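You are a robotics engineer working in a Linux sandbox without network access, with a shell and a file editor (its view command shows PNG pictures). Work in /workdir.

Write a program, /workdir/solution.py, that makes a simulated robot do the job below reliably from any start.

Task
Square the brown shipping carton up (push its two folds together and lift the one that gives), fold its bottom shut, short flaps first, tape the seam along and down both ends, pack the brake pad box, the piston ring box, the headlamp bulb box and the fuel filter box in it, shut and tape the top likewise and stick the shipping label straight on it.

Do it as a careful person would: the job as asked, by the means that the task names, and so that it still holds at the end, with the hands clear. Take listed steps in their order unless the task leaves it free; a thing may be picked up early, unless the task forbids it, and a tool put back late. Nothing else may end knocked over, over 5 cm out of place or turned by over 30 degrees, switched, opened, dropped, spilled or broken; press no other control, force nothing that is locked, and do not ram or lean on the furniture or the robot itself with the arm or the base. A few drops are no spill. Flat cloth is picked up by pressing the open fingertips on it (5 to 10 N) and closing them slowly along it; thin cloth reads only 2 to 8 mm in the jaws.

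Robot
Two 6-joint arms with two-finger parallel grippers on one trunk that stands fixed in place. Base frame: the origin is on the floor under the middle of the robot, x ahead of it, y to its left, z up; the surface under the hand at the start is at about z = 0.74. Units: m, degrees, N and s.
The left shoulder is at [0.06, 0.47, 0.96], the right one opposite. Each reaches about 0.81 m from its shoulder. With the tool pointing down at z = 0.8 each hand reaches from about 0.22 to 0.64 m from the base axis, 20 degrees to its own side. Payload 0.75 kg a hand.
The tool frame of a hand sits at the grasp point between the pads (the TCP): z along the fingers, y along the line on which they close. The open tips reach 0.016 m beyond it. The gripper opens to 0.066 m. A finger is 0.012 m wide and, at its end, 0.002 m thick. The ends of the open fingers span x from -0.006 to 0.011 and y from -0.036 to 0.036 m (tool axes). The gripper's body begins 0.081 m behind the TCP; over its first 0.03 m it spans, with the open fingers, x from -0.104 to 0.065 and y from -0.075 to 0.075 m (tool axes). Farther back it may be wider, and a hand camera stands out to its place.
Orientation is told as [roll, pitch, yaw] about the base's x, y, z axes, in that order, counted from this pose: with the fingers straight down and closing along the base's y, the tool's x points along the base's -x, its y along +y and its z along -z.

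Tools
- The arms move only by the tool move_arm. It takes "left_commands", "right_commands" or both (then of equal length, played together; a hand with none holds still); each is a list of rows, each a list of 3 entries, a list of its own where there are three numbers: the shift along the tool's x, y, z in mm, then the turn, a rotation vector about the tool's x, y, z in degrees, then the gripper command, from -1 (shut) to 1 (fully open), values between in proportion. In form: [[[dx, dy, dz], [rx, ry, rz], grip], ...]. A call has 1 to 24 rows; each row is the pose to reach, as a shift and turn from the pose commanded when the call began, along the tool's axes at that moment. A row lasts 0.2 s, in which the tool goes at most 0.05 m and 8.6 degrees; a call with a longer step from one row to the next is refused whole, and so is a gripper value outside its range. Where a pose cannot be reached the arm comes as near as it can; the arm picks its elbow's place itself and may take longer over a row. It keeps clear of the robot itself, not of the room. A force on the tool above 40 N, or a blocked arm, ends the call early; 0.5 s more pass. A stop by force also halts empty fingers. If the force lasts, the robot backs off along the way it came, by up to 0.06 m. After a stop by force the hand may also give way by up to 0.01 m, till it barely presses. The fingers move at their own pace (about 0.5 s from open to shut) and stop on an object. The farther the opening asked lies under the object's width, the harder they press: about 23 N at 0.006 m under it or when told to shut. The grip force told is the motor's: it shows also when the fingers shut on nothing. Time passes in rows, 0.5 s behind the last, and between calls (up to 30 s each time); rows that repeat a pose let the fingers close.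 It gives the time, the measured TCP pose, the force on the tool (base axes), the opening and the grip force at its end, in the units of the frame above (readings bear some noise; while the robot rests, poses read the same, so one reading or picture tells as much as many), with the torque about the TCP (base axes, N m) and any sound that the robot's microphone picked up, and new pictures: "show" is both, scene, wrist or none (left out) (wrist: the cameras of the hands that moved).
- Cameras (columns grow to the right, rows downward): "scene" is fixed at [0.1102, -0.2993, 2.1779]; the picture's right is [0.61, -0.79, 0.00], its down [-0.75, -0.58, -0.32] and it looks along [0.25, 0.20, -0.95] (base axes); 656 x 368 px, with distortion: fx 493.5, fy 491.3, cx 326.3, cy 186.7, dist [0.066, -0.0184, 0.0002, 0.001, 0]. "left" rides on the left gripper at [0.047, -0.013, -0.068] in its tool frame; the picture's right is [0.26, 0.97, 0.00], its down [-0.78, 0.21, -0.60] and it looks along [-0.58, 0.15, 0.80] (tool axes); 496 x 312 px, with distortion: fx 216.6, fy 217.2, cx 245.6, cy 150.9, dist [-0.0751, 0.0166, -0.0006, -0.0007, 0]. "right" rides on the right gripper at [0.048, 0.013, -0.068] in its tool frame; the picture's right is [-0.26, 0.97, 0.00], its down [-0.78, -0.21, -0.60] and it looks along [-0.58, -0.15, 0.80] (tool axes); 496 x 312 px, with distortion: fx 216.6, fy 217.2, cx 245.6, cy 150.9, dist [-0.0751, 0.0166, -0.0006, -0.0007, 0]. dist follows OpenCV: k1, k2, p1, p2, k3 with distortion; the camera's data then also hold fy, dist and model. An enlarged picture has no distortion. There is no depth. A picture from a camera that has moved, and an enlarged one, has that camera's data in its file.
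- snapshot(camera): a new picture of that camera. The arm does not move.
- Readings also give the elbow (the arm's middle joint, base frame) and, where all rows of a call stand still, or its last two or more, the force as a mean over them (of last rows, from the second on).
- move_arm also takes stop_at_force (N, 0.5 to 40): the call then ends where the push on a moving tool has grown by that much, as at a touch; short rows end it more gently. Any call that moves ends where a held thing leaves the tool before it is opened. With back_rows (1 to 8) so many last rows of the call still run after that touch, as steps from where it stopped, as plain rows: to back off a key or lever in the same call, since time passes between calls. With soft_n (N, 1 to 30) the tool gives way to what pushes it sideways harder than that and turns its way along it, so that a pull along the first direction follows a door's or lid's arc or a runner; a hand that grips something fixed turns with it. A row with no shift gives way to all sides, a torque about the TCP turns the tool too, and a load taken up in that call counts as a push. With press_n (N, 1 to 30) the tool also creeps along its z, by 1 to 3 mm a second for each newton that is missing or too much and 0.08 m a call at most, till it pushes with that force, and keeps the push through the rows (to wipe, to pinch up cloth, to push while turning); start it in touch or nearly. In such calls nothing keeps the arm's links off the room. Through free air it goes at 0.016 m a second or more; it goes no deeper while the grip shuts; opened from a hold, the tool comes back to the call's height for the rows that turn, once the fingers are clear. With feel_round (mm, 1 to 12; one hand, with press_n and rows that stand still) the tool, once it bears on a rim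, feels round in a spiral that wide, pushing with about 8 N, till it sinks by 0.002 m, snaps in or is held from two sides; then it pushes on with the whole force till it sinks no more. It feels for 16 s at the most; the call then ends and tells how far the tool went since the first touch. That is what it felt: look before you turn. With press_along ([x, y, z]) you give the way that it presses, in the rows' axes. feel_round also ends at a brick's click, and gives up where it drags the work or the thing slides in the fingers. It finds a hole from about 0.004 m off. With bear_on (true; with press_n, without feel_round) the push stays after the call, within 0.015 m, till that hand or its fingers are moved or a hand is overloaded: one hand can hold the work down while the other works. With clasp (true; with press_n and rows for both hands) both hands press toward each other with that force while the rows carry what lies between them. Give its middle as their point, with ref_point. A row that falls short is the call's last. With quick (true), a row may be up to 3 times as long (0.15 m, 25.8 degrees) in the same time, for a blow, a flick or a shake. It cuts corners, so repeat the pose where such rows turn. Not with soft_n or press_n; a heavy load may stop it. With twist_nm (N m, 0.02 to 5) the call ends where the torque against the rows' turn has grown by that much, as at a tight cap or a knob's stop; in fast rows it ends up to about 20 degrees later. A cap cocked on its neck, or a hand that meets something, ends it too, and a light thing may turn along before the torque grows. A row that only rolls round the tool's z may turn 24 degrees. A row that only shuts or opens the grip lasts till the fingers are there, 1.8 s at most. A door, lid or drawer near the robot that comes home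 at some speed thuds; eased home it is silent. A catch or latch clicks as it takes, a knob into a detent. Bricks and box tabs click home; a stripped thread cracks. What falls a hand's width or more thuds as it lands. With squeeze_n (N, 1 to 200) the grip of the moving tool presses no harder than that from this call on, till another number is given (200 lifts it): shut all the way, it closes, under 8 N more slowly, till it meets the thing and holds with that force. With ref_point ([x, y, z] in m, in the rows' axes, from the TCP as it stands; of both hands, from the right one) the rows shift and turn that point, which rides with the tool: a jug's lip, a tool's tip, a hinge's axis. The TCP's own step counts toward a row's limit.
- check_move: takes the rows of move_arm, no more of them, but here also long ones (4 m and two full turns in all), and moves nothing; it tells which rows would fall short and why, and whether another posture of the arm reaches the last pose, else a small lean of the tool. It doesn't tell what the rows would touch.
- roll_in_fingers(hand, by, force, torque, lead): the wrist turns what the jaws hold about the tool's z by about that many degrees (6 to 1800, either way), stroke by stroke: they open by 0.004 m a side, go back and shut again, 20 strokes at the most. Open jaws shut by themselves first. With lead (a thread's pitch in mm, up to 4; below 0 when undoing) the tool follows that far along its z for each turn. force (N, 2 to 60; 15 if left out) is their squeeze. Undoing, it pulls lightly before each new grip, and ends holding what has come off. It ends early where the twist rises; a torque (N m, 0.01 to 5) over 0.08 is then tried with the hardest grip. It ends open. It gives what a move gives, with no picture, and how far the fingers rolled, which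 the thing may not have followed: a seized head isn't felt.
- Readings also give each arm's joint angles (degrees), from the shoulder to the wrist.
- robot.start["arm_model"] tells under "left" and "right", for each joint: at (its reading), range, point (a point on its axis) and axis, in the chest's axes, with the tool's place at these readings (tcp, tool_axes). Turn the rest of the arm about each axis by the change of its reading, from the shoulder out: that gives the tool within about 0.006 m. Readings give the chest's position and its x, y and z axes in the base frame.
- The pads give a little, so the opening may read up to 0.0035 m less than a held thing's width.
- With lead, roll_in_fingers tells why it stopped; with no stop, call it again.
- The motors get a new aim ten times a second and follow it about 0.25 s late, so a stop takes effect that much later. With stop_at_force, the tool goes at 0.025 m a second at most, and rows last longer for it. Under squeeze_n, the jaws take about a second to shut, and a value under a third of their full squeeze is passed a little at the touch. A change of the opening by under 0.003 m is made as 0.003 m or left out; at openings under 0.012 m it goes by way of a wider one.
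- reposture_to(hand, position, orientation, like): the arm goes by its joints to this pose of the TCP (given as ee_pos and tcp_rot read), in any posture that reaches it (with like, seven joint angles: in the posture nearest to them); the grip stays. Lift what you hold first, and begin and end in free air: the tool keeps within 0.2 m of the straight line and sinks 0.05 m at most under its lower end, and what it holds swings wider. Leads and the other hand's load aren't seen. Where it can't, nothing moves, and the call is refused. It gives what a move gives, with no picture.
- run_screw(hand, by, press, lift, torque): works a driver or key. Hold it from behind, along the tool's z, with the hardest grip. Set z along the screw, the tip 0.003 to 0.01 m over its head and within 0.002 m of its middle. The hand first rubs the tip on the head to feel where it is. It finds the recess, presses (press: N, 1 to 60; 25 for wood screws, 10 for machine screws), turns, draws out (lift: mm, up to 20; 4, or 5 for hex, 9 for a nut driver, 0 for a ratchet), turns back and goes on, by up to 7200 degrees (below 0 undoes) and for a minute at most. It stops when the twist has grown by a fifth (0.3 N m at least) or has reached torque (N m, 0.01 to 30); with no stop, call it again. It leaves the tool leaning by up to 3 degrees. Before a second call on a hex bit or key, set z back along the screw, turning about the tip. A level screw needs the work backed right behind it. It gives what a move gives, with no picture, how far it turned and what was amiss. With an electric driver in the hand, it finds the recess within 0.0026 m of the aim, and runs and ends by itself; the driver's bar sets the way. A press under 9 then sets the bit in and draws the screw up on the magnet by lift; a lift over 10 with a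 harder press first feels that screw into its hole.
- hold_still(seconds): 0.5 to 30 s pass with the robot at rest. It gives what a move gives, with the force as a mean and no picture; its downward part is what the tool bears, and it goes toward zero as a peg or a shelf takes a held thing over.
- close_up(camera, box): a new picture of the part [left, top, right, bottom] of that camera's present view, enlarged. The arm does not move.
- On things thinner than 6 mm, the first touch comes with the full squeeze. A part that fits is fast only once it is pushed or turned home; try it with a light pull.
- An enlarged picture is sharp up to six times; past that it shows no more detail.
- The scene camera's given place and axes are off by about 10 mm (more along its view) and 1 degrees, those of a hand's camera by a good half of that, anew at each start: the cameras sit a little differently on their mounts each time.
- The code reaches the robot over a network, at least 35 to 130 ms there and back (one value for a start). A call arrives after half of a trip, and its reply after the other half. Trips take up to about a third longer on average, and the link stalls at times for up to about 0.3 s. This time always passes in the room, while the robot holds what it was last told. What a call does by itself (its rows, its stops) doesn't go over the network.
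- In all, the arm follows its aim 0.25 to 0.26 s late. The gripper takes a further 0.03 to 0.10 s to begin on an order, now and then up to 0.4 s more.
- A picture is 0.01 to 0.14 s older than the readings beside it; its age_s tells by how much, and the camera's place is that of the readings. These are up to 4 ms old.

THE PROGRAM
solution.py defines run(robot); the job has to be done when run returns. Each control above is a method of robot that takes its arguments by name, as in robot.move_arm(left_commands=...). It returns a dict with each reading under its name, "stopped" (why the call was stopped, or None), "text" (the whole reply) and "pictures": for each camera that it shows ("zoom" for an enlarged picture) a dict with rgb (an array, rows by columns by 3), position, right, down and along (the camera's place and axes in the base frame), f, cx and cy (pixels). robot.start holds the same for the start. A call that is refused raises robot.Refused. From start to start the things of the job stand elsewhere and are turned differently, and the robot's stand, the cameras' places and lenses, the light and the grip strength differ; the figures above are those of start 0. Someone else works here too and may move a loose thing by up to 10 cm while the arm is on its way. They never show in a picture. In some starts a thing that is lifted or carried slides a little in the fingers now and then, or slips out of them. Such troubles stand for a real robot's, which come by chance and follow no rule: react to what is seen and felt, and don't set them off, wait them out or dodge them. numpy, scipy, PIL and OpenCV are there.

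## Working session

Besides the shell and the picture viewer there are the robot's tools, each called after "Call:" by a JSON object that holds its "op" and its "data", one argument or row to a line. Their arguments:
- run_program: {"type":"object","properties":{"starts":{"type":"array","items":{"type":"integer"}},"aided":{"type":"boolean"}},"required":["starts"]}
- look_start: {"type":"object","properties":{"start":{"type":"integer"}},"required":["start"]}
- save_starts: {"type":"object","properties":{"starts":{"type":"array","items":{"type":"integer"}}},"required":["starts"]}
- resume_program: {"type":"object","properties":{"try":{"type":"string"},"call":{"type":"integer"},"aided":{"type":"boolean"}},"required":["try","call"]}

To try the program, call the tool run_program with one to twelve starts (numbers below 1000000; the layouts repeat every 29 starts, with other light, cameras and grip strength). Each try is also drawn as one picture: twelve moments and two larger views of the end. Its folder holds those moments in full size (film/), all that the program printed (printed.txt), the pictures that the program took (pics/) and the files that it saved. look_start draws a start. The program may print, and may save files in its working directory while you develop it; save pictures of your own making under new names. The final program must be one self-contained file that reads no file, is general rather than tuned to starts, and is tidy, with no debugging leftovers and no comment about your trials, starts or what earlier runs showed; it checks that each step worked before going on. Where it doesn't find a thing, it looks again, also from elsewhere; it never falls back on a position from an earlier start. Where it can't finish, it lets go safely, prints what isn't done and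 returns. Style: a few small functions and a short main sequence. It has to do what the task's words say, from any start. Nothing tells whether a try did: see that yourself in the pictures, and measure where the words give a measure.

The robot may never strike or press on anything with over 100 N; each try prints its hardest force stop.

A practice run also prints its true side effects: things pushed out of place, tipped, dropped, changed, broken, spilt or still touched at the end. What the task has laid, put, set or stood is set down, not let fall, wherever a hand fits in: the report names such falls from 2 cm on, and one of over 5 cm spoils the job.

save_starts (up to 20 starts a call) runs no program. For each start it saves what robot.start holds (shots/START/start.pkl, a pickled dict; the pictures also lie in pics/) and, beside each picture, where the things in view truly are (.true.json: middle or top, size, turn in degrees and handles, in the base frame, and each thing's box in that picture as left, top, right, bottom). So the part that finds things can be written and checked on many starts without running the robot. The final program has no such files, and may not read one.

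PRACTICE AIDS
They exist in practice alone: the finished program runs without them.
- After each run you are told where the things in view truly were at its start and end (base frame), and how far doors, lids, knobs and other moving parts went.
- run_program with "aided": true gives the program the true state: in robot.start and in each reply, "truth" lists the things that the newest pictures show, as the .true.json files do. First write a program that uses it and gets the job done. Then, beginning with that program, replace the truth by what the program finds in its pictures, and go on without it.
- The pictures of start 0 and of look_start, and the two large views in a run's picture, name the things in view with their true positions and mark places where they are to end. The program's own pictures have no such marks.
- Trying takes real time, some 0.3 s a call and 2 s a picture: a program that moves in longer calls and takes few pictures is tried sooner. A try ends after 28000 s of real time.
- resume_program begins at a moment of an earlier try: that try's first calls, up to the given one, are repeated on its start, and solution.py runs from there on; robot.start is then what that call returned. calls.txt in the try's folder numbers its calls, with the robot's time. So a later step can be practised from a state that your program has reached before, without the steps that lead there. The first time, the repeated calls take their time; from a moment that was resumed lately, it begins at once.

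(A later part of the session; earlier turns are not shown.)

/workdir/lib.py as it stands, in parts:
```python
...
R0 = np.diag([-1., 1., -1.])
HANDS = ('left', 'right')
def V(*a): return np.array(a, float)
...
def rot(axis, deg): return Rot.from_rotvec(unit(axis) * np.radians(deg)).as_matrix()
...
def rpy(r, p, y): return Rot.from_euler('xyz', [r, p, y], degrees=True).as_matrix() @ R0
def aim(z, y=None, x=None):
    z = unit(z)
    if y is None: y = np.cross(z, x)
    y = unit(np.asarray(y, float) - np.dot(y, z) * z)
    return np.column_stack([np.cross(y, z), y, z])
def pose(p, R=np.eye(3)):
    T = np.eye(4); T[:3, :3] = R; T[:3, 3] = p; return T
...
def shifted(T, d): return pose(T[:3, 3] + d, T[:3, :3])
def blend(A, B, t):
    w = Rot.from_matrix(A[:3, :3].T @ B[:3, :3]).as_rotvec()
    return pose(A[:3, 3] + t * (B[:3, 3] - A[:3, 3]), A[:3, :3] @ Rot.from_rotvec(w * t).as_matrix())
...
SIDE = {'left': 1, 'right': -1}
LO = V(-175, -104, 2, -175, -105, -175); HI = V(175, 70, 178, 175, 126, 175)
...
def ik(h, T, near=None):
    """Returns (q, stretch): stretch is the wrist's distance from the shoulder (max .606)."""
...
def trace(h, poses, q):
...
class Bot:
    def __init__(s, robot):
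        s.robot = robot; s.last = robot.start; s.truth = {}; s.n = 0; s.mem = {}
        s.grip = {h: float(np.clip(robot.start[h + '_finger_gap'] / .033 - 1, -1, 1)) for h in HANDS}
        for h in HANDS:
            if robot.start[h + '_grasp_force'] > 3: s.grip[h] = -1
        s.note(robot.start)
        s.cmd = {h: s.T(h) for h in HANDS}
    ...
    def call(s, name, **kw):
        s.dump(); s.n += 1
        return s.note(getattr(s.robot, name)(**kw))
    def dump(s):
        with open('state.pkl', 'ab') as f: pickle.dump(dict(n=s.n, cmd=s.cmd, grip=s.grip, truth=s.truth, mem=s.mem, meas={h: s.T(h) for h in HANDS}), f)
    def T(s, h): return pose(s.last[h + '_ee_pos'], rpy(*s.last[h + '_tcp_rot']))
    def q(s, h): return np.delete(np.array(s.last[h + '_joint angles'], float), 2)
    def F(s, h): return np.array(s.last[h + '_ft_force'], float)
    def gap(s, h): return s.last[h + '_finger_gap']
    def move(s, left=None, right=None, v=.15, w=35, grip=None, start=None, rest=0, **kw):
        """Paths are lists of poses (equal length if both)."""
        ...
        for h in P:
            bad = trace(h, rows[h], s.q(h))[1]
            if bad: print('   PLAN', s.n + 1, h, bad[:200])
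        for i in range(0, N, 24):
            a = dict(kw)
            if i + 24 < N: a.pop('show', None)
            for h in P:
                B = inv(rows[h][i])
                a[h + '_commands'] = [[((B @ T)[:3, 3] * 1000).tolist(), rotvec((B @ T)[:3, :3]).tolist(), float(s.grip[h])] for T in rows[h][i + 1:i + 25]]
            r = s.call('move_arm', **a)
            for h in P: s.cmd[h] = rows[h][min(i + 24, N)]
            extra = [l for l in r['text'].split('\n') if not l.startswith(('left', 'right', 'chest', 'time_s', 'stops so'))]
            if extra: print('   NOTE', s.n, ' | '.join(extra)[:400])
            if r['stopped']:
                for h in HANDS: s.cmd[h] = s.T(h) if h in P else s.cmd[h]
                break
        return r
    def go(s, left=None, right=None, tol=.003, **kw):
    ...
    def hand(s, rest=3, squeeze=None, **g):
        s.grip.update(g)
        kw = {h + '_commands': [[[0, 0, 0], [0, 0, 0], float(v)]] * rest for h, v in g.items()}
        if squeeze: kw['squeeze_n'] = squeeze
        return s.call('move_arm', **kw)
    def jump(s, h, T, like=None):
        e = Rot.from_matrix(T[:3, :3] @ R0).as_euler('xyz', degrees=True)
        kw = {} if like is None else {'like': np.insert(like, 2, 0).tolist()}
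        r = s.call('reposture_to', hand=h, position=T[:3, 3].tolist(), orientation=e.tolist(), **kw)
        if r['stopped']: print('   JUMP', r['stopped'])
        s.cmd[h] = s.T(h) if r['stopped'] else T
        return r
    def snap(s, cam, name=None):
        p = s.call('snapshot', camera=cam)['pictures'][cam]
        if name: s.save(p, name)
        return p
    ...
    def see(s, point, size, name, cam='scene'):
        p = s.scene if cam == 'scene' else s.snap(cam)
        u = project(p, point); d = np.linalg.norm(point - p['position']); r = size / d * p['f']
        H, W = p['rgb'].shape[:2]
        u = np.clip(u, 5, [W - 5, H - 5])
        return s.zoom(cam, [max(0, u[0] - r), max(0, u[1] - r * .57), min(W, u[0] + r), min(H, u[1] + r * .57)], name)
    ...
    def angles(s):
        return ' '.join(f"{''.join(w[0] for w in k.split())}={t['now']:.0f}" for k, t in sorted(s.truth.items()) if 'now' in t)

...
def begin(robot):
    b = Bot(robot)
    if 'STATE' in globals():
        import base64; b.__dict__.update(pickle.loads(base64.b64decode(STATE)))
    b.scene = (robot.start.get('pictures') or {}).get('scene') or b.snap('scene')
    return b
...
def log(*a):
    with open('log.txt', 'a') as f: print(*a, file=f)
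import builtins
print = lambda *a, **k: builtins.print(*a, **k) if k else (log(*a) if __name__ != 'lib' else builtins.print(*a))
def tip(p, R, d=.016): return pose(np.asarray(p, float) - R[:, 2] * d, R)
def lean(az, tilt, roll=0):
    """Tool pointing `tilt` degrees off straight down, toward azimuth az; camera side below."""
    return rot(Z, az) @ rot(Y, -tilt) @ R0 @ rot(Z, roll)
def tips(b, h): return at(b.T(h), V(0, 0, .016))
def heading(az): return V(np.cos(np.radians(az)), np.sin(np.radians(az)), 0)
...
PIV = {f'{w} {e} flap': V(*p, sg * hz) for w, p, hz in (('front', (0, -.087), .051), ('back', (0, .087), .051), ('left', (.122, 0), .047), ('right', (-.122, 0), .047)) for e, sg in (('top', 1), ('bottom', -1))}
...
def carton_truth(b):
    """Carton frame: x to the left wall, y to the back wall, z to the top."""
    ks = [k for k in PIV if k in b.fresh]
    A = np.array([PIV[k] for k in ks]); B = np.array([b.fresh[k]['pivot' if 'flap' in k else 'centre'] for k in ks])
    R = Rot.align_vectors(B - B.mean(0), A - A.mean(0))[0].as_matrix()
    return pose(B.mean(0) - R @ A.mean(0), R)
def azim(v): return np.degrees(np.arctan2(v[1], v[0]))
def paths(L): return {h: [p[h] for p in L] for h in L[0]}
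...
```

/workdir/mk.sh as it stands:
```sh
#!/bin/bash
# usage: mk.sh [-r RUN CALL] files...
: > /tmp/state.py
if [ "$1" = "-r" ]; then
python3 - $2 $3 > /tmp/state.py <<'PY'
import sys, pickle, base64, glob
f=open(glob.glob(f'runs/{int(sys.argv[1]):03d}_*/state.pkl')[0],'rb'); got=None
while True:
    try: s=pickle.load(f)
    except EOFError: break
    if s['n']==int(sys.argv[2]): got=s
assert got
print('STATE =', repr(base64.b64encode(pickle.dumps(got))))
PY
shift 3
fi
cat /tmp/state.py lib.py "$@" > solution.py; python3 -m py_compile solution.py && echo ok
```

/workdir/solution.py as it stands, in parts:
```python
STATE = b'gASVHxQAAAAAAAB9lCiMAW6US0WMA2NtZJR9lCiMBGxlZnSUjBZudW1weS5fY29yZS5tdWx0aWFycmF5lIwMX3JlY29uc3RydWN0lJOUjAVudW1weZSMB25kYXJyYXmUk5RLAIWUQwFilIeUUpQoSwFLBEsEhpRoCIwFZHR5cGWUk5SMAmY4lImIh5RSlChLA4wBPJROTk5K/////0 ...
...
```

View /workdir/v/a.png

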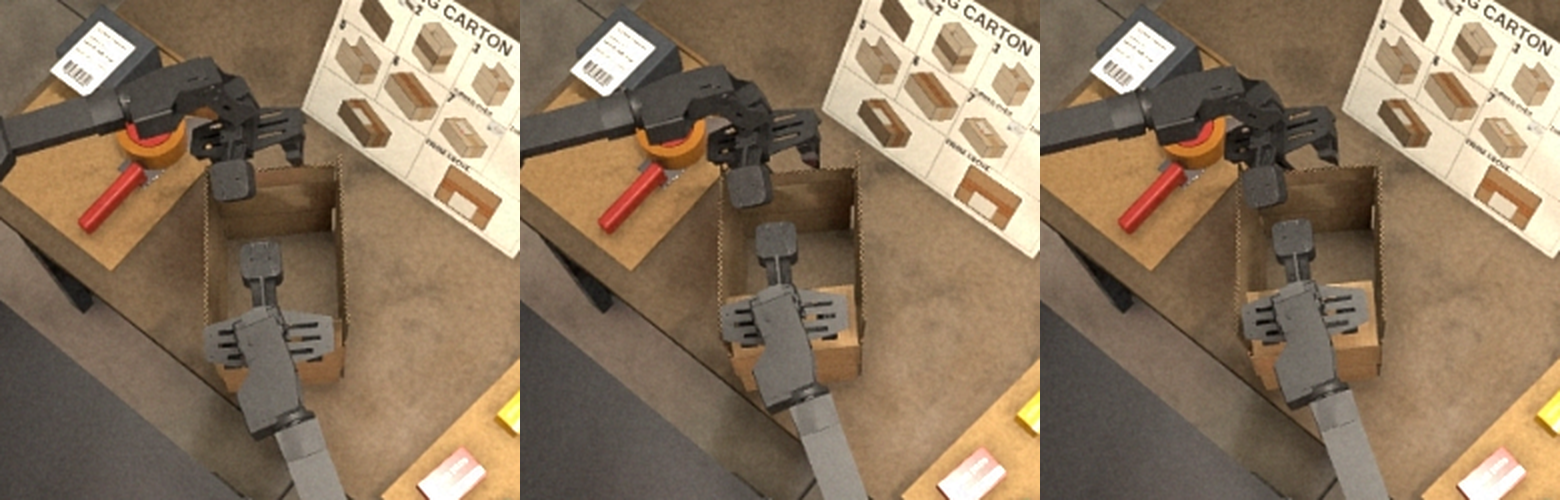

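```bash
cd /workdir; cat >> lib.py <<'E'
def standing(p, az, up=-1):
    a = heading(az); return pose(p, np.column_stack([a, np.cross(up*Z, a), up*Z]))
def rep(b, *a, hands=HANDS):
    C = carton_truth(b)
    log(b.n, *a, *[f'{h[0].upper()} {tips(b,h)} {b.F(h)}' for h in hands], 'C', C[:3,3], round(azim(C[:3,0])), round(np.degrees(np.arccos(abs(C[2,2])))), ' '.join(x for x in b.angles().split() if x[1] == b.mem.get('end', 'b') or x[:2] == 'lw'))
E
cat > e8.py <<'E'
def pinch(C, back=0):
    R = aim(V(0,-1,1), x=-Y)
    return C @ pose(V(-.122,.03,-.133+.02-back), R)
def run(robot):
    b = begin(robot)
    b.snap('scene'); C=carton_truth(b); rep(b,'start')
    C=pose(C[:3,3],rot(Z,azim(C[:3,2]))@np.column_stack([Y,Z,X]))
    b.hand(right=.2,rest=1)
    b.move(right=shifted(b.cmd['right'],V(0,-.03,.03)))
    T=shifted(pinch(C,.06),V(0,-.04,.06)); b.jump('right',T,like=ik('right',T)[0])
    b.go(right=pinch(C,.05))
    b.go(right=pinch(C),v=.08); b.hand(right=-1)
    U=pose(V(.47,0,.89),C[:3,:3])
    b.move(right=pinch(U),v=.08)
    E=standing(V(.42,.06,.915),62)
    b.move(right=[pinch(shifted(blend(U,E,s),Z*.045*np.sin(s*np.pi))) for s in np.linspace(0,1,9)[1:]],w=30,show='scene'); rep(b,'turned',b.q('right'))
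    E[2,3]=.74+.137+.008
    b.move(right=pinch(E),v=.04,show='scene'); rep(b,'down')
    b.hand(right=0)
    b.move(right=pinch(E,.06),show='scene'); rep(b,'off')
    C=carton_truth(b); c=C[:3,3]; az=azim(C[:3,0]); a=heading(az); n=np.cross(Z,a)
    R=dict(right=lean(az,15), left=lean(az+180,10))
    def P(al,r=.055,dz=0): return {h: tip(c+SIDE[h]*a*.122+Z*(.047+dz)+r*(-SIDE[h]*a*np.sin(np.radians(al))+Z*np.cos(np.radians(al))),R[h]) for h in HANDS}
    b.move(right=P(-25,dz=.08)['right'],grip=dict(right=-1))
    T=P(-25,dz=.06)['left']; log(ik('left',T)); b.hand(left=-1); b.jump('left',T,like=ik('left',T)[0])
    b.go(**P(-25)); b.snap('scene'); rep(b,'ready')
    def sweep(a0,a1): return paths([P(x) for x in np.linspace(a0,a1,int(abs(a1-a0)/10)+2)[1:]])
    last=-25
    for al in (10,30,50,70,90,110,130,150):
        r=b.move(**sweep(last,al),v=.08,show='scene'); rep(b,al); last=al
        if r['stopped']: break
    for k in range(3):
        b.move(**{h:shifted(b.cmd[h],Z*.04) for h in HANDS},show='scene'); rep(b,'up')
    b.call('hold_still',seconds=20); b.snap('scene'); rep(b,'20s')
    b.see(c,.3,'b')
    b.dump()
E
./mk.sh -r 15 47 e8.py
```

```text
ok
```

Call:
{"op": "resume_program", "data": {
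  "try": "015_start0",
  "call": 47,
  "aided": true
}}

```text
start 0: the program ran to its end; ended at 138 s after 31 calls; force stops 1, the hardest at 43 N; side effects: spares carton right bottom is still touched; picture: runs/025_start0/film.png
truly, at the start (base frame, m): brake pad box middle [0.385, -0.308, 0.764], turned -11.0 degrees; brown shipping carton inside top [0.425, 0.125, 0.828], turned -90.0 degrees; piston ring box middle [0.372, -0.407, 0.76], turned -4.0 degrees; headlamp bulb box middle [0.534, -0.327, 0.769], turned -6.0 degrees; fuel filter box middle [0.521, -0.426, 0.768], turned -9.0 degrees; shipping label middle [0.555, 0.522, 0.824], turned -90.0 degrees; brown shipping carton left bottom flap middle [0.38, 0.16, 0.749], turned to 0.0 degrees (shut 90.0, open 0.0); brown shipping carton front bottom flap middle [0.376, 0.125, 0.742], turned to 0.0 degrees (shut 90.0, open 0.0); brown shipping carton left wall middle [0.47, 0.16, 0.749], turned to 2.0 degrees (shut 90.0, open 0.0); brown shipping carton back bottom flap middle [0.376, -0.045, 0.752], turned to 0.0 degrees (shut 90.0, open 0.0); brown shipping carton back wall middle [0.47, -0.045, 0.752], turned to 178.0 degrees (shut 90.0, open 0.0); brown shipping carton left top flap middle [0.56, 0.16, 0.749], turned to 0.0 degrees (shut 90.0, open 0.0); brown shipping carton front top flap middle [0.564, 0.125, 0.742], turned to 0.0 degrees (shut 90.0, open 0.0); brown shipping carton back top flap middle [0.564, -0.045, 0.752], turned to 0.0 degrees (shut 90.0, open 0.0); spares board middle [0.463, -0.368, 0.75], turned -97.0 degrees; red tape gun middle [0.494, 0.375, 0.778], turned 0.0 degrees
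truly, at the end (base frame, m): brown shipping carton middle [0.242, 0.14, 0.969], turned -102.0 degrees; brake pad box middle [0.385, -0.308, 0.764], turned -11.0 degrees; brown shipping carton inside top [0.329, 0.123, 1.01], turned -102.0 degrees; piston ring box middle [0.372, -0.407, 0.76], turned -4.0 degrees; headlamp bulb box middle [0.534, -0.327, 0.769], turned -6.0 degrees; fuel filter box middle [0.521, -0.426, 0.768], turned -9.0 degrees; shipping label middle [0.555, 0.522, 0.824], turned -90.0 degrees; brown shipping carton right bottom flap middle [0.301, -0.013, 1.059], turned to -7.1 degrees (shut 90.0, open 0.0); brown shipping carton back bottom flap middle [0.411, 0.081, 1.055], turned to -1.0 degrees (shut 90.0, open 0.0); brown shipping carton right wall middle [0.298, -0.01, 0.969], turned to 81.2 degrees (shut 90.0, open 0.0); brown shipping carton left bottom flap middle [0.354, 0.229, 1.051], turned to 1.3 degrees (shut 90.0, open 0.0); brown shipping carton back wall middle [0.404, 0.079, 0.961], turned to 98.8 degrees (shut 90.0, open 0.0); brown shipping carton left wall middle [0.349, 0.229, 0.962], turned to 81.2 degrees (shut 90.0, open 0.0); brown shipping carton front bottom flap middle [0.246, 0.142, 1.063], turned to -1.4 degrees (shut 90.0, open 0.0); brown shipping carton right top flap middle [0.293, -0.011, 0.879], turned to -0.1 degrees (shut 90.0, open 0.0); brown shipping carton back top flap middle [0.398, 0.077, 0.868], turned to 1.3 degrees (shut 90.0, open 0.0)
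truly, parts that move: brown shipping carton left bottom flap turns from 90 (shut) to 0 (open) degrees: 0 at the start, 0 to 2.1 on the way, 1.3 at the end; brown shipping carton front bottom flap turns from 90 (shut) to 0 (open) degrees: 0 at the start, -4.5 to 0.6 on the way, -1.4 at the end; brown shipping carton left wall turns from 90 (shut) to 0 (open) degrees: 2 at the start, 2 to 90.9 on the way, 81.2 at the end; brown shipping carton back bottom flap turns from 90 (shut) to 0 (open) degrees: 0 at the start, -3 to 0 on the way, -1 at the end; brown shipping carton back wall turns from 90 (shut) to 0 (open) degrees: 178 at the start, 45 to 178 on the way, 98.8 at the end; brown shipping carton left top flap turns from 90 (shut) to 0 (open) degrees: 0 at the start, 0 to 1.4 on the way, 1.4 at the end; brown shipping carton front top flap turns from 90 (shut) to 0 (open) degrees: 0 at the start, 0 to 2.8 on the way, 2.8 at the end; brown shipping carton back top flap turns from 90 (shut) to 0 (open) degrees: 0 at the start, -1.2 to 13.8 on the way, 1.3 at the end
```

```bash
cd /workdir; cat runs/025_start0/log.txt | cut -c1-250
```

```text
49 start L [0.3   0.35  1.029] [ 1.7 -0.5  0.2] R [ 0.464 -0.252  0.956] [ 6.1  0.7 -2.2] C [ 0.467 -0.014  0.829] 92 90 bbf=0 fbf=1 lbf=0 lw=88 rbf=0
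   PLAN 59 right  reach15:0.602 reach16:0.606
59 turned [ 37.   57.3  15.3  47.2 120.3  86.4] L [0.3   0.35  1.029] [ 1.1 -0.2  0.2] R [ 0.381 -0.057  1.008] [-4.1 -2.9  0.2] C [0.422 0.054 0.887] 60 4 bbf=-1 fbf=1 lbf=0 lw=88 rbf=-1
   PLAN 60 right  reach0:0.606 reach1:0.603
60 down L [0.3   0.35  1.029] [ 0.3 -0.1 -0.8] R [ 0.38  -0.056  0.989] [ 7.5  3.2 11.9] C [0.419 0.06  0.876] 61 0 bbf=-2 fbf=1 lbf=0 lw=88 rbf=2
   PLAN 62 right  reach1:0.606 reach2:0.617
62 off L [0.3  0.35 1.03] [ 0.3 -1.6  0. ] R [ 0.379 -0.059  1.015] [-3.5 -2.2 -0.9] C [0.42  0.06  0.876] 61 0 bbf=-2 fbf=1 lbf=0 lw=91 rbf=2
   PLAN 63 right  reach0:0.617 reach1:0.619 reach2:0.620 reach3:0.619 reach4:0.618 reach5:0.615 reach6:0.612 reach7:0.607
(array([ 29.113,  35.63 ,  39.523,  10.338, 104.616, -87.36 ]), np.float64(0.5876704348512247))
   PLAN 67 right  limit14:[  45.    4.  123.   92.   19. -182.] limit15:[  43.    5.  124.   98.   24. -196.]
69 ready L [0.49  0.188 0.972] [ 6.8 -2.6  0.4] R [ 0.266 -0.094  0.971] [3.1 8.6 2.9] C [0.232 0.041 0.912] 129 27 bbf=-1 fbf=-4 lbf=0 lw=91 rbf=8
   PLAN 70 right  limit8:[  50.    6.  107. -178.  -28.  128.] limit9:[  51.    7.  103. -181.  -34.  137.] limit10:[  52.    8.  100. -182.  -40.  145.] limit11:[  53.   10.   96. -182.  -46.  151.] limit12:[  53.   
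70 10 L [0.472 0.162 0.969] [-7.7  4.9 -3. ] R [ 0.311 -0.028  0.982] [-10.8  -7.1  25.4] C [0.318 0.109 0.908] 76 19 bbf=-1 fbf=-2 lbf=0 lw=82 rbf=15
71 30 L [0.466 0.145 0.966] [-0.2  0.8  1.6] R [ 0.317 -0.025  0.979] [-9.8 -7.6 34.5] C [0.324 0.113 0.908] 75 18 bbf=-1 fbf=-2 lbf=0 lw=83 rbf=14
   NOTE 72 stopped in row 3 (right hand): the force on the tool passed its limit at 43 N (the readings are from after the stop); the commanded pose is now the measured one
72 50 L [0.466 0.145 0.963] [-6.1  5.5 -3.1] R [ 0.318 -0.024  0.98 ] [-2.  -2.7  4.7] C [0.325 0.117 0.908] 75 17 bbf=-1 fbf=-2 lbf=2 lw=82 rbf=10
73 up L [0.465 0.146 1.006] [-9.   6.8 -3.6] R [ 0.317 -0.026  1.019] [-7.6 -7.8 -3.6] C [0.32  0.105 0.905] 76 3 bbf=-1 fbf=-1 lbf=1 lw=81 rbf=-7
74 up L [0.465 0.146 1.046] [-8.8  6.4 -4.7] R [ 0.318 -0.025  1.059] [-7.9 -8.3 -5.2] C [0.323 0.107 0.946] 75 3 bbf=-1 fbf=-1 lbf=1 lw=81 rbf=-7
   PLAN 75 left  reach1:0.608 reach2:0.618
   PLAN 75 right  reach1:0.605 reach2:0.615
75 up L [0.465 0.146 1.064] [-2.5  3.4 -0.7] R [ 0.319 -0.024  1.079] [-4.1 -3.5 -1.1] C [0.324 0.108 0.965] 75 3 bbf=-1 fbf=-1 lbf=1 lw=81 rbf=-7
77 20s L [0.465 0.145 1.064] [-0.9  0.3 -0.5] R [ 0.319 -0.024  1.079] [-0.8 -1.  -0.6] C [0.324 0.108 0.965] 75 3 bbf=-1 fbf=-1 lbf=1 lw=81 rbf=-7
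```

```bash
cd /workdir; cat > e9.py <<'E'
def run(robot):
    b = begin(robot)
    b.snap('scene'); C=carton_truth(b); c=C[:3,3]; az=azim(C[:3,0]); a=heading(az); n=np.cross(Z,a)
    R=dict(right=lean(az,8), left=rot(a,-22)@lean(az+180,5))
    def P(al,r=.055,dz=0): return {h: tip(c+SIDE[h]*a*.122+Z*(.047+dz)-n*.025*(h=='left')+r*(-SIDE[h]*a*np.sin(np.radians(al))+Z*np.cos(np.radians(al))),R[h]) for h in HANDS}
    b.move(right=P(-25,dz=.08)['right']); b.hand(left=-1,right=-1)
    T=P(-25,dz=.05)['left']; b.jump('left',T,like=ik('left',T)[0])
    b.go(**P(-25)); b.snap('scene'); rep(b,'ready')
    def sweep(a0,a1): return paths([P(x) for x in np.linspace(a0,a1,int(abs(a1-a0)/10)+2)[1:]])
    last=-25
    for al in (10,30,50,70,90,110,130,150):
        r=b.move(**sweep(last,al),v=.08,show='scene'); rep(b,al); last=al
        if r['stopped']: break
    for k in range(3):
        b.move(**{h:shifted(b.cmd[h],Z*.035) for h in HANDS},show='scene'); rep(b,'up')
    b.call('hold_still',seconds=20); b.snap('scene'); rep(b,'20s')
    b.see(c,.3,'b')
    b.dump()
E
./mk.sh -r 22 69 e9.py
```

```text
ok
```

Call:
{"op": "resume_program", "data": {
  "try": "022_start0",
  "call": 69,
  "aided": true
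}}

```text
start 0: the program ran to its end; ended at 142 s after 21 calls; force stops 1, the hardest at 47 N; side effects: spares carton left bottom is still touched; spares carton back bottom is still touched; spares carton right bottom is still touched; spares carton front bottom is still touched; picture: runs/026_start0/film.png
truly, at the start (base frame, m): brake pad box middle [0.385, -0.308, 0.764], turned -11.0 degrees; brown shipping carton inside top [0.425, 0.125, 0.828], turned -90.0 degrees; piston ring box middle [0.372, -0.407, 0.76], turned -4.0 degrees; headlamp bulb box middle [0.534, -0.327, 0.769], turned -6.0 degrees; fuel filter box middle [0.521, -0.426, 0.768], turned -9.0 degrees; shipping label middle [0.555, 0.522, 0.824], turned -90.0 degrees; brown shipping carton left bottom flap middle [0.38, 0.16, 0.749], turned to 0.0 degrees (shut 90.0, open 0.0); brown shipping carton front bottom flap middle [0.376, 0.125, 0.742], turned to 0.0 degrees (shut 90.0, open 0.0); brown shipping carton left wall middle [0.47, 0.16, 0.749], turned to 2.0 degrees (shut 90.0, open 0.0); brown shipping carton back bottom flap middle [0.376, -0.045, 0.752], turned to 0.0 degrees (shut 90.0, open 0.0); brown shipping carton back wall middle [0.47, -0.045, 0.752], turned to 178.0 degrees (shut 90.0, open 0.0); brown shipping carton left top flap middle [0.56, 0.16, 0.749], turned to 0.0 degrees (shut 90.0, open 0.0); brown shipping carton front top flap middle [0.564, 0.125, 0.742], turned to 0.0 degrees (shut 90.0, open 0.0); brown shipping carton back top flap middle [0.564, -0.045, 0.752], turned to 0.0 degrees (shut 90.0, open 0.0); spares board middle [0.463, -0.368, 0.75], turned -97.0 degrees; red tape gun middle [0.494, 0.375, 0.778], turned 0.0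 degrees
truly, at the end (base frame, m): brown shipping carton middle [0.361, 0.142, 0.978], turned -172.0 degrees; brake pad box middle [0.385, -0.308, 0.764], turned -11.0 degrees; brown shipping carton inside top [0.374, 0.054, 1.018], turned -172.0 degrees; piston ring box middle [0.372, -0.407, 0.76], turned -4.0 degrees; headlamp bulb box middle [0.534, -0.327, 0.769], turned -6.0 degrees; fuel filter box middle [0.521, -0.426, 0.768], turned -9.0 degrees; shipping label middle [0.555, 0.522, 0.824], turned -90.0 degrees; brown shipping carton left bottom flap middle [0.543, 0.094, 1.062], turned to 8.4 degrees (shut 90.0, open 0.0); brown shipping carton right bottom flap middle [0.313, 0.068, 1.065], turned to 11.5 degrees (shut 90.0, open 0.0); brown shipping carton left wall middle [0.545, 0.103, 0.972], turned to 130.7 degrees (shut 90.0, open 0.0); brown shipping carton back bottom flap middle [0.492, 0.016, 1.063], turned to -8.2 degrees (shut 90.0, open 0.0); brown shipping carton right wall middle [0.305, 0.066, 0.976], turned to 130.7 degrees (shut 90.0, open 0.0); brown shipping carton front bottom flap middle [0.362, 0.142, 1.072], turned to -6.3 degrees (shut 90.0, open 0.0); brown shipping carton back wall middle [0.489, 0.027, 0.97], turned to 49.3 degrees (shut 90.0, open 0.0); brown shipping carton left top flap middle [0.543, 0.107, 0.883], turned to 0.0 degrees (shut 90.0, open 0.0); brown shipping carton right top flap middle [0.303, 0.071, 0.886], turned to 0.2 degrees (shut 90.0, open 0.0)
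truly, parts that move: brown shipping carton left bottom flap turns from 90 (shut) to 0 (open) degrees: 0 at the start, 0 to 17.2 on the way, 8.4 at the end; brown shipping carton front bottom flap turns from 90 (shut) to 0 (open) degrees: 0 at the start, -11.3 to 0.6 on the way, -6.3 at the end; brown shipping carton left wall turns from 90 (shut) to 0 (open) degrees: 2 at the start, 2 to 135 on the way, 130.7 at the end; brown shipping carton back bottom flap turns from 90 (shut) to 0 (open) degrees: 0 at the start, -11.6 to 0 on the way, -8.2 at the end; brown shipping carton back wall turns from 90 (shut) to 0 (open) degrees: 178 at the start, 45 to 178 on the way, 49.3 at the end; brown shipping carton left top flap turns from 90 (shut) to 0 (open) degrees: 0 at the start, 0 to 0 on the way, 0 at the end; brown shipping carton front top flap turns from 90 (shut) to 0 (open) degrees: 0 at the start, 0 to 1.4 on the way, 1.4 at the end; brown shipping carton back top flap turns from 90 (shut) to 0 (open) degrees: 0 at the start, -1.3 to 0 on the way, -1.3 at the end
```

```bash
cd /workdir; cat runs/026_start0/log.txt | cut -c1-250
```

```text
78 ready L [0.561 0.122 0.973] [13.1 -6.8  3.1] R [ 0.328 -0.054  0.973] [ 0.6  1.  -3.4] C [0.436 0.044 0.876] 42 0 bbf=-1 fbf=1 lbf=0 lw=94 rbf=1
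79 10 L [0.544 0.111 0.957] [12.9 -5.3  3.8] R [ 0.346 -0.032  0.969] [ -6.9 -10.2  -3.1] C [0.436 0.045 0.877] 42 0 bbf=-1 fbf=1 lbf=12 lw=94 rbf=13
80 30 L [0.544 0.115 0.955] [15.6 -3.1  5.3] R [ 0.357 -0.02   0.963] [ -9.4 -12.2  -1. ] C [0.428 0.069 0.876] 34 0 bbf=-3 fbf=-2 lbf=17 lw=105 rbf=15
81 50 L [0.535 0.108 0.945] [14.7  0.1  5.4] R [ 0.363 -0.006  0.953] [-10.5 -12.1   1.9] C [0.415 0.077 0.876] 25 0 bbf=-8 fbf=-8 lbf=15 lw=126 rbf=16
82 70 L [0.533 0.107 0.934] [14.4  2.1  8.4] R [0.367 0.002 0.946] [-14.5 -14.9   8.1] C [0.423 0.075 0.876] 26 2 bbf=-10 fbf=-10 lbf=15 lw=133 rbf=16
83 90 L [0.537 0.109 0.936] [ 9.8  6.5 21. ] R [0.371 0.008 0.944] [-8.6 -5.6 27.9] C [0.42  0.078 0.876] 23 0 bbf=-10 fbf=-11 lbf=13 lw=135 rbf=17
   NOTE 84 stopped in row 3 (right hand): the force on the tool passed its limit at 47 N (the readings are from after the stop); the commanded pose is now the measured one
84 110 L [0.542 0.112 0.939] [ 3.4 -0.2  2.5] R [0.37  0.008 0.945] [-7.5 -9.9 -3.3] C [0.424 0.081 0.877] 20 0 bbf=-12 fbf=-8 lbf=12 lw=132 rbf=13
85 up L [0.542 0.114 0.962] [ 1.4  1.4 -2.8] R [0.368 0.009 0.978] [ -7.8 -10.3  -4.6] C [0.417 0.082 0.906] 20 4 bbf=-11 fbf=-7 lbf=11 lw=132 rbf=12
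86 up L [0.543 0.115 1.001] [-1.1  1.7 -3.3] R [0.368 0.01  1.014] [ -8.3 -12.4  -5.3] C [0.419 0.085 0.943] 20 4 bbf=-10 fbf=-7 lbf=11 lw=132 rbf=12
   PLAN 87 right  reach1:0.602 reach2:0.611
87 up L [0.543 0.115 1.045] [-8.3  7.5 -4.7] R [0.366 0.009 1.045] [-2.8 -3.3 -1.6] C [0.424 0.085 0.974] 18 3 bbf=-8 fbf=-6 lbf=8 lw=131 rbf=12
89 20s L [0.543 0.115 1.045] [-2.1  2.1 -1.2] R [0.367 0.009 1.044] [-1.4 -1.6 -0.2] C [0.425 0.085 0.974] 18 3 bbf=-8 fbf=-6 lbf=8 lw=131 rbf=12
```

```bash
cd /workdir
cat > dry.py <<'E'
"""Kinematic dry run of solution.py from its embedded STATE."""
import sys, os, pickle, base64, numpy as np
src=open('/workdir/solution.py').read(); os.makedirs('/tmp/dry',exist_ok=True); os.chdir('/tmp/dry')
for f in os.listdir('.'): os.remove(f)
g={'__name__':'dry'}; exec(src,g); globals().update({k:v for k,v in g.items() if not k.startswith('__') and k!='print'})
g['DRY']=True
st=pickle.loads(base64.b64decode(g['STATE'])) if 'STATE' in g else None
s0=pickle.load(open('/workdir/shots/0/start.pkl','rb'))
class Fake:
    class Refused(Exception): pass
    def __init__(s):
        s.T={h:(st['cmd'][h] if st else pose(s0[h+'_ee_pos'],rpy(*s0[h+'_tcp_rot']))) for h in HANDS}
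        s.q={h:ik(h,s.T[h],(st or {}).get('q_',{}).get(h))[0] for h in HANDS}; s.t=0
        s.start=s.reply()
    def reply(s):
        r=dict(stopped=None,text='',time_s=s.t,pictures=dict(s0['pictures'],zoom=s0['pictures']['scene']))
        for h in HANDS:
            r[h+'_ee_pos']=s.T[h][:3,3].copy(); r[h+'_tcp_rot']=Rot.from_matrix(s.T[h][:3,:3]@R0).as_euler('xyz',degrees=True)
            r[h+'_ft_force']=[0,0,0]; r[h+'_torque']=[0,0,0]; r[h+'_finger_gap']=.004; r[h+'_grasp_force']=0; r[h+'_joint angles']=np.insert(s.q[h],2,0)
        return r
    def move_arm(s,**k):
        for h in HANDS:
            if h+'_commands' in k:
                P=[s.T[h]@pose(np.array(r[0])/1000,Rot.from_rotvec(r[1],degrees=True).as_matrix()) for r in k[h+'_commands']]
                s.q[h]=trace(h,P,s.q[h])[0][-1]; s.T[h]=P[-1]; n=len(P)
        s.t+=.2*n+.5
        return s.reply()
    def reposture_to(s,hand,position,orientation,like=None):
        s.T[hand]=pose(position,rpy(*orientation)); q,D=ik(hand,s.T[hand],np.delete(like,2) if like else s.q[hand]); s.q[hand]=q
        if D>.602 or (q<LO).any() or (q>HI).any(): g['log']('   PLAN jump',hand,q.round(),D)
        return s.reply()
    def __getattr__(s,n): return lambda **k: s.reply()
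g['run'](Fake())
print(''.join(l for l in open('log.txt') if 'PLAN' in l or len(sys.argv)>1) if os.path.exists('log.txt') else '', 'dry done')
E
python3 - <<'E'
s=open('/workdir/lib.py').read()
s=s.replace("meas={h: s.T(h) for h in HANDS}), f)","fresh=s.fresh, q_={h: s.q(h) for h in HANDS}), f)").replace("s.truth = {}; s.n = 0","s.truth = {}; s.fresh = {}; s.n = 0")
s=s.replace('''    ks = [k for k in PIV if k in b.fresh]
''','''    if 'DRY' in globals() and 'C' in b.mem: return b.mem['C']
    if not b.fresh: b.fresh = b.truth
    ks = [k for k in PIV if k in b.fresh]
''')
open('/workdir/lib.py','w').write(s)
s=open('/workdir/mk.sh').read().replace("python3 -m py_compile solution.py && echo ok","python3 dry.py")
open('/workdir/mk.sh','w').write(s)
E
cat > e9.py <<'E'
def run(robot):
    b = begin(robot)
    b.snap('scene'); C=carton_truth(b); C=standing(C[:3,3],azim(C[:3,0]))
    hold=lambda C,up=0: C@pose(V(-.122,0,-.133+.018-up),aim(V(0,.2,1),x=-Y))
    b.move(right=hold(C,.05)); b.go(right=hold(C),v=.08); b.hand(right=-1)
    E=standing(V(.42,.02,C[2,3]),90); b.mem['C']=E
    b.move(right=[hold(C,.02),hold(blend(C,E,.5),.02),hold(E,.02),hold(E,.004)],v=.08); b.hand(right=0); b.move(right=hold(E,.06),show='scene'); rep(b,'placed')
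    C=carton_truth(b); c=C[:3,3]; az=azim(C[:3,0]); a=heading(az); n=np.cross(Z,a)
    R=dict(right=lean(az,12), left=lean(az+180,12))
    def P(al,r=.055,dz=0): return {h: tip(c+SIDE[h]*a*.122+Z*(.047+dz)+r*(-SIDE[h]*a*np.sin(np.radians(al))+Z*np.cos(np.radians(al))),R[h]) for h in HANDS}
    b.move(right=P(-25,dz=.07)['right']); b.hand(left=.4,right=.4)
    T=P(-25,dz=.05)['left']; b.jump('left',T,like=ik('left',T)[0])
    b.go(**P(-25)); b.snap('scene'); rep(b,'ready')
    def sweep(a0,a1): return paths([P(x) for x in np.linspace(a0,a1,int(abs(a1-a0)/10)+2)[1:]])
    last=-25
    for al in (10,30,50,70,90,110,130,150):
        r=b.move(**sweep(last,al),v=.08,show='scene'); rep(b,al); last=al
        if r['stopped']: break
    for k in range(3):
        b.move(**{h:shifted(b.cmd[h],Z*.035) for h in HANDS},show='scene'); rep(b,'up')
    b.call('hold_still',seconds=20); b.snap('scene'); rep(b,'20s')
    b.see(c,.3,'b')
    b.dump()
E
./mk.sh -r 22 69 e9.py
```

```text
 dry done
```

Call:
{"op": "resume_program", "data": {
  "try": "022_start0",
  "call": 69,
  "aided": true
}}

```text
start 0: the program crashed; ended at 132 s after 26 calls; force stops 0; side effects: spares carton left bottom is still touched; spares carton right bottom is still touched; picture: runs/027_start0/film.png
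truly, at the start (base frame, m): brake pad box middle [0.385, -0.308, 0.764], turned -11.0 degrees; brown shipping carton inside top [0.425, 0.125, 0.828], turned -90.0 degrees; piston ring box middle [0.372, -0.407, 0.76], turned -4.0 degrees; headlamp bulb box middle [0.534, -0.327, 0.769], turned -6.0 degrees; fuel filter box middle [0.521, -0.426, 0.768], turned -9.0 degrees; shipping label middle [0.555, 0.522, 0.824], turned -90.0 degrees; brown shipping carton left bottom flap middle [0.38, 0.16, 0.749], turned to 0.0 degrees (shut 90.0, open 0.0); brown shipping carton front bottom flap middle [0.376, 0.125, 0.742], turned to 0.0 degrees (shut 90.0, open 0.0); brown shipping carton left wall middle [0.47, 0.16, 0.749], turned to 2.0 degrees (shut 90.0, open 0.0); brown shipping carton back bottom flap middle [0.376, -0.045, 0.752], turned to 0.0 degrees (shut 90.0, open 0.0); brown shipping carton back wall middle [0.47, -0.045, 0.752], turned to 178.0 degrees (shut 90.0, open 0.0); brown shipping carton left top flap middle [0.56, 0.16, 0.749], turned to 0.0 degrees (shut 90.0, open 0.0); brown shipping carton front top flap middle [0.564, 0.125, 0.742], turned to 0.0 degrees (shut 90.0, open 0.0); brown shipping carton back top flap middle [0.564, -0.045, 0.752], turned to 0.0 degrees (shut 90.0, open 0.0); spares board middle [0.463, -0.368, 0.75], turned -97.0 degrees; red tape gun middle [0.494, 0.375, 0.778], turned 0.0 degrees
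truly, at the end (base frame, m): brown shipping carton middle [0.348, 0.029, 0.876], turned -99.0 degrees; brake pad box middle [0.385, -0.308, 0.764], turned -11.0 degrees; brown shipping carton inside top [0.434, 0.016, 0.921], turned -99.0 degrees; piston ring box middle [0.372, -0.407, 0.76], turned -4.0 degrees; headlamp bulb box middle [0.534, -0.327, 0.769], turned -6.0 degrees; fuel filter box middle [0.521, -0.426, 0.768], turned -9.0 degrees; shipping label middle [0.555, 0.522, 0.824], turned -90.0 degrees; brown shipping carton right bottom flap middle [0.419, -0.085, 0.885], turned to 152.0 degrees (shut 90.0, open 0.0); brown shipping carton left bottom flap middle [0.449, 0.115, 0.886], turned to 150.7 degrees (shut 90.0, open 0.0); brown shipping carton right wall middle [0.416, -0.105, 0.876], turned to 89.6 degrees (shut 90.0, open 0.0); brown shipping carton left wall middle [0.452, 0.136, 0.876], turned to 89.6 degrees (shut 90.0, open 0.0); brown shipping carton right top flap middle [0.416, -0.105, 0.787], turned to 0.2 degrees (shut 90.0, open 0.0); brown shipping carton left top flap middle [0.452, 0.136, 0.787], turned to 0.0 degrees (shut 90.0, open 0.0); brown shipping carton back wall middle [0.52, 0.002, 0.876], turned to 90.4 degrees (shut 90.0, open 0.0); brown shipping carton front bottom flap middle [0.349, 0.029, 0.97], turned to 0.6 degrees (shut 90.0, open 0.0); brown shipping carton back bottom flap middle [0.521, 0.002, 0.97], turned to -1.3 degrees (shut 90.0, open 0.0)
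truly, parts that move: brown shipping carton left bottom flap turns from 90 (shut) to 0 (open) degrees: 0 at the start, 0 to 154.4 on the way, 150.7 at the end; brown shipping carton front bottom flap turns from 90 (shut) to 0 (open) degrees: 0 at the start, 0 to 0.6 on the way, 0.6 at the end; brown shipping carton left wall turns from 90 (shut) to 0 (open) degrees: 2 at the start, 2 to 96.5 on the way, 89.6 at the end; brown shipping carton back bottom flap turns from 90 (shut) to 0 (open) degrees: 0 at the start, -1.3 to 0 on the way, -1.3 at the end; brown shipping carton back wall turns from 90 (shut) to 0 (open) degrees: 178 at the start, 82.7 to 178 on the way, 90.4 at the end; brown shipping carton left top flap turns from 90 (shut) to 0 (open) degrees: 0 at the start, 0 to 0 on the way, 0 at the end; brown shipping carton front top flap turns from 90 (shut) to 0 (open) degrees: 0 at the start, 0 to 1.4 on the way, 1.1 at the end; brown shipping carton back top flap turns from 90 (shut) to 0 (open) degrees: 0 at the start, -0.5 to 5.5 on the way, 1.2 at the end
solution.py:236: RuntimeWarning: invalid value encountered in arccos
  log(b.n, *a, *[f'{h[0].upper()} {tips(b,h)} {b.F(h)}' for h in hands], 'C', C[:3,3], round(azim(C[:3,0])), round(np.degrees(np.arccos(abs(C[2,2])))), ' '.join(x for x in b.angles().split() if x[1] == b.mem.get('end', 'b') or x[:2] == 'lw'))
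Traceback (most recent call last):
  File "solution.py", line 256, in run
    b.move(**{h:shifted(b.cmd[h],Z*.035) for h in HANDS},show='scene'); rep(b,'up')
                                                                        ~~~^^^^^^^^
  File "solution.py", line 236, in rep
    log(b.n, *a, *[f'{h[0].upper()} {tips(b,h)} {b.F(h)}' for h in hands], 'C', C[:3,3], round(azim(C[:3,0])), round(np.degrees(np.arccos(abs(C[2,2])))), ' '.join(x for x in b.angles().split() if x[1] == b.mem.get('end', 'b') or x[:2] == 'lw'))
                                                                                                               ~~~~~^^^^^^^^^^^^^^^^^^^^^^^^^^^^^^^^^^^^
ValueError: cannot convert float NaN to integer
```

```bash
cd /workdir; cat runs/027_start0/log.txt | cut -c1-250
```

```text
79 placed L [0.3  0.35 1.03] [-0.2  0.3  0. ] R [ 0.421 -0.104  1.028] [-6.3 -7.4 -4.3] C [0.437 0.017 0.876] 83 0 bbf=-1 fbf=1 lbf=0 lw=96 rbf=1
86 ready L [0.456 0.162 0.969] [ 4.2 -2.4  2.7] R [ 0.42  -0.127  0.973] [ 1.8  1.6 -2.1] C [0.438 0.018 0.876] 82 0 bbf=-1 fbf=1 lbf=0 lw=96 rbf=1
87 10 L [0.454 0.137 0.969] [-6.4  7.1 -1.9] R [ 0.425 -0.102  0.969] [-6.9 -8.1 -1.9] C [0.439 0.018 0.877] 81 1 bbf=-1 fbf=1 lbf=8 lw=91 rbf=9
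88 30 L [0.463 0.135 0.962] [-6.1 11.3 -0.9] R [ 0.436 -0.095  0.963] [ -8.3 -13.    0.4] C [0.44  0.018 0.876] 81 0 bbf=-1 fbf=1 lbf=13 lw=90 rbf=21
89 50 L [0.466 0.128 0.952] [-4.1 13.   3.6] R [ 0.438 -0.079  0.953] [ -5.2 -11.3   2.7] C [0.44  0.019 0.876] 81 0 bbf=-1 fbf=1 lbf=28 lw=90 rbf=48
90 70 L [0.462 0.111 0.94 ] [0.5 7.5 6. ] R [ 0.439 -0.068  0.936] [ -4.6 -10.8   3.3] C [0.439 0.018 0.876] 81 0 bbf=-1 fbf=1 lbf=66 lw=90 rbf=76
91 90 L [0.466 0.106 0.928] [ 3.9  7.5 10.5] R [ 0.445 -0.066  0.926] [ -1.4 -10.7   8.9] C [0.444 0.017 0.876] 81 0 bbf=-1 fbf=1 lbf=88 lw=90 rbf=95
92 110 L [0.463 0.105 0.907] [2.8 4.5 7.7] R [ 0.443 -0.066  0.905] [ 0.6 -6.2  5.1] C [0.443 0.018 0.876] 81 0 bbf=-1 fbf=1 lbf=130 lw=90 rbf=128
93 130 L [0.454 0.105 0.885] [ 2.1 -2.2  4.5] R [ 0.433 -0.067  0.881] [5.9 4.8 3.2] C [0.442 0.018 0.876] 81 0 bbf=-1 fbf=1 lbf=150 lw=90 rbf=150
94 150 L [0.442 0.104 0.873] [ 5.6 -8.5  9.5] R [ 0.421 -0.067  0.874] [ 8.8 13.1  7. ] C [0.434 0.017 0.876] 81 0 bbf=-1 fbf=1 lbf=154 lw=90 rbf=155
```

```bash
cd /workdir
sed -i 's/np.arccos(abs(C\[2,2\]))/np.arccos(min(1,abs(C[2,2])))/' lib.py
cat > e10.py <<'E'
def run(robot):
    b = begin(robot); b.mem['C']=standing(V(.434,.017,.876),81)
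    b.move(**{h:shifted(b.cmd[h],Z*.035-SIDE[h]*Y*.015) for h in HANDS},show='scene'); rep(b,'up')
    b.move(**{h:shifted(b.cmd[h],Z*.06) for h in HANDS},show='scene'); rep(b,'up')
    b.move(**{h:shifted(b.cmd[h],Z*.05+SIDE[h]*Y*.1) for h in HANDS},show='scene'); rep(b,'up')
    b.see(V(.43,.02,.92),.25,'a')
    C=carton_truth(b); C=standing(C[:3,3],azim(C[:3,0]))
    hold=lambda C,up=0: C@pose(V(0,-.087,-.137+.018-up),aim(V(-.4,0,1),x=X))
    b.move(left=hold(C,.05),grip=dict(left=0)); b.go(left=hold(C),v=.08); b.hand(left=-1)
    E=standing(V(.43,.06,C[2,3]),42); b.mem['C']=E
    b.move(left=[hold(C,.035),hold(blend(C,E,.5),.035),hold(E,.035),hold(E,.004)],v=.08); b.hand(left=0); b.move(left=hold(E,.06),show='scene'); rep(b,'placed')
    C=carton_truth(b); c=C[:3,3]; az=azim(C[:3,0]); a=heading(az); n=np.cross(Z,a)
    R=dict(right=lean(az+50,35), left=lean(az-90,30))
    def P(al,r=.06,dz=0): return {h: tip(c+SIDE[h]*n*.087+Z*(.051+dz)+r*(-SIDE[h]*n*np.sin(np.radians(al))+Z*np.cos(np.radians(al))),R[h]) for h in HANDS}
    b.hand(left=-1,right=-1)
    b.move(**P(-25,dz=.07))
    b.go(**P(-25)); b.snap('scene'); rep(b,'ready')
    def sweep(a0,a1): return paths([P(x) for x in np.linspace(a0,a1,int(abs(a1-a0)/10)+2)[1:]])
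    last=-25
    for al in (10,30,50,70,80,90):
        r=b.move(**sweep(last,al),v=.08,show='scene'); rep(b,al); last=al
        if r['stopped']: break
    b.see(c,.25,'b')
    b.dump()
E
./mk.sh -r 27 94 e10.py
```

```text
   PLAN 106 right  reach12:0.608 reach13:0.615
   PLAN 107 right  reach0:0.615 reach1:0.605
 dry done
```

```bash
cd /workdir; sed -i 's/right=lean(az+50,35)/right=lean(az+35,45)/; s/dz=.07/dz=.055/' e10.py; ./mk.sh -r 27 94 e10.py
```

```text
 dry done
```

Call:
{"op": "resume_program", "data": {
  "try": "027_start0",
  "call": 94,
  "aided": true
}}

```text
start 0: the program ran to its end; ended at 160 s after 25 calls; force stops 0; side effects: spares carton back bottom is still touched; spares carton front bottom is still touched; picture: runs/028_start0/film.png
truly, at the start (base frame, m): brake pad box middle [0.385, -0.308, 0.764], turned -11.0 degrees; brown shipping carton inside top [0.425, 0.125, 0.828], turned -90.0 degrees; piston ring box middle [0.372, -0.407, 0.76], turned -4.0 degrees; headlamp bulb box middle [0.534, -0.327, 0.769], turned -6.0 degrees; fuel filter box middle [0.521, -0.426, 0.768], turned -9.0 degrees; shipping label middle [0.555, 0.522, 0.824], turned -90.0 degrees; brown shipping carton left bottom flap middle [0.38, 0.16, 0.749], turned to 0.0 degrees (shut 90.0, open 0.0); brown shipping carton front bottom flap middle [0.376, 0.125, 0.742], turned to 0.0 degrees (shut 90.0, open 0.0); brown shipping carton left wall middle [0.47, 0.16, 0.749], turned to 2.0 degrees (shut 90.0, open 0.0); brown shipping carton back bottom flap middle [0.376, -0.045, 0.752], turned to 0.0 degrees (shut 90.0, open 0.0); brown shipping carton back wall middle [0.47, -0.045, 0.752], turned to 178.0 degrees (shut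 90.0, open 0.0); brown shipping carton left top flap middle [0.56, 0.16, 0.749], turned to 0.0 degrees (shut 90.0, open 0.0); brown shipping carton front top flap middle [0.564, 0.125, 0.742], turned to 0.0 degrees (shut 90.0, open 0.0); brown shipping carton back top flap middle [0.564, -0.045, 0.752], turned to 0.0 degrees (shut 90.0, open 0.0); spares board middle [0.463, -0.368, 0.75], turned -97.0 degrees; red tape gun middle [0.494, 0.375, 0.778], turned 0.0 degrees
truly, at the end (base frame, m): brown shipping carton middle [0.391, 0.108, 0.876], turned -138.0 degrees; brake pad box middle [0.385, -0.308, 0.764], turned -11.0 degrees; brown shipping carton inside top [0.449, 0.043, 0.921], turned -138.0 degrees; piston ring box middle [0.372, -0.407, 0.76], turned -4.0 degrees; headlamp bulb box middle [0.534, -0.327, 0.769], turned -6.0 degrees; fuel filter box middle [0.521, -0.426, 0.768], turned -9.0 degrees; shipping label middle [0.555, 0.522, 0.824], turned -90.0 degrees; brown shipping carton back bottom flap middle [0.478, 0.01, 0.926], turned to 90.3 degrees (shut 90.0, open 0.0); brown shipping carton front bottom flap middle [0.42, 0.076, 0.933], turned to 82.2 degrees (shut 90.0, open 0.0); brown shipping carton right bottom flap middle [0.39, -0.01, 0.923], turned to 90.0 degrees (shut 90.0, open 0.0); brown shipping carton back wall middle [0.506, -0.022, 0.876], turned to 90.3 degrees (shut 90.0, open 0.0); brown shipping carton left bottom flap middle [0.507, 0.095, 0.923], turned to 90.0 degrees (shut 90.0, open 0.0); brown shipping carton right wall middle [0.358, -0.039, 0.876], turned to 89.7 degrees (shut 90.0, open 0.0); brown shipping carton left wall middle [0.54, 0.124, 0.876], turned to 89.7 degrees (shut 90.0, open 0.0); brown shipping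 carton front top flap middle [0.389, 0.11, 0.783], turned to -4.8 degrees (shut 90.0, open 0.0); brown shipping carton right top flap middle [0.358, -0.038, 0.786], turned to 0.2 degrees (shut 90.0, open 0.0)
truly, parts that move: brown shipping carton left bottom flap turns from 90 (shut) to 0 (open) degrees: 0 at the start, 0 to 154.4 on the way, 90 at the end; brown shipping carton front bottom flap turns from 90 (shut) to 0 (open) degrees: 0 at the start, -1.3 to 82.2 on the way, 82.2 at the end; brown shipping carton left wall turns from 90 (shut) to 0 (open) degrees: 2 at the start, 2 to 96.5 on the way, 89.7 at the end; brown shipping carton back bottom flap turns from 90 (shut) to 0 (open) degrees: 0 at the start, -1.3 to 90.3 on the way, 90.3 at the end; brown shipping carton back wall turns from 90 (shut) to 0 (open) degrees: 178 at the start, 82.7 to 178 on the way, 90.3 at the end; brown shipping carton left top flap turns from 90 (shut) to 0 (open) degrees: 0 at the start, 0 to 0 on the way, 0 at the end; brown shipping carton front top flap turns from 90 (shut) to 0 (open) degrees: 0 at the start, -8.3 to 5 on the way, -4.8 at the end; brown shipping carton back top flap turns from 90 (shut) to 0 (open) degrees: 0 at the start, -0.5 to 10.5 on the way, 6.9 at the end
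```

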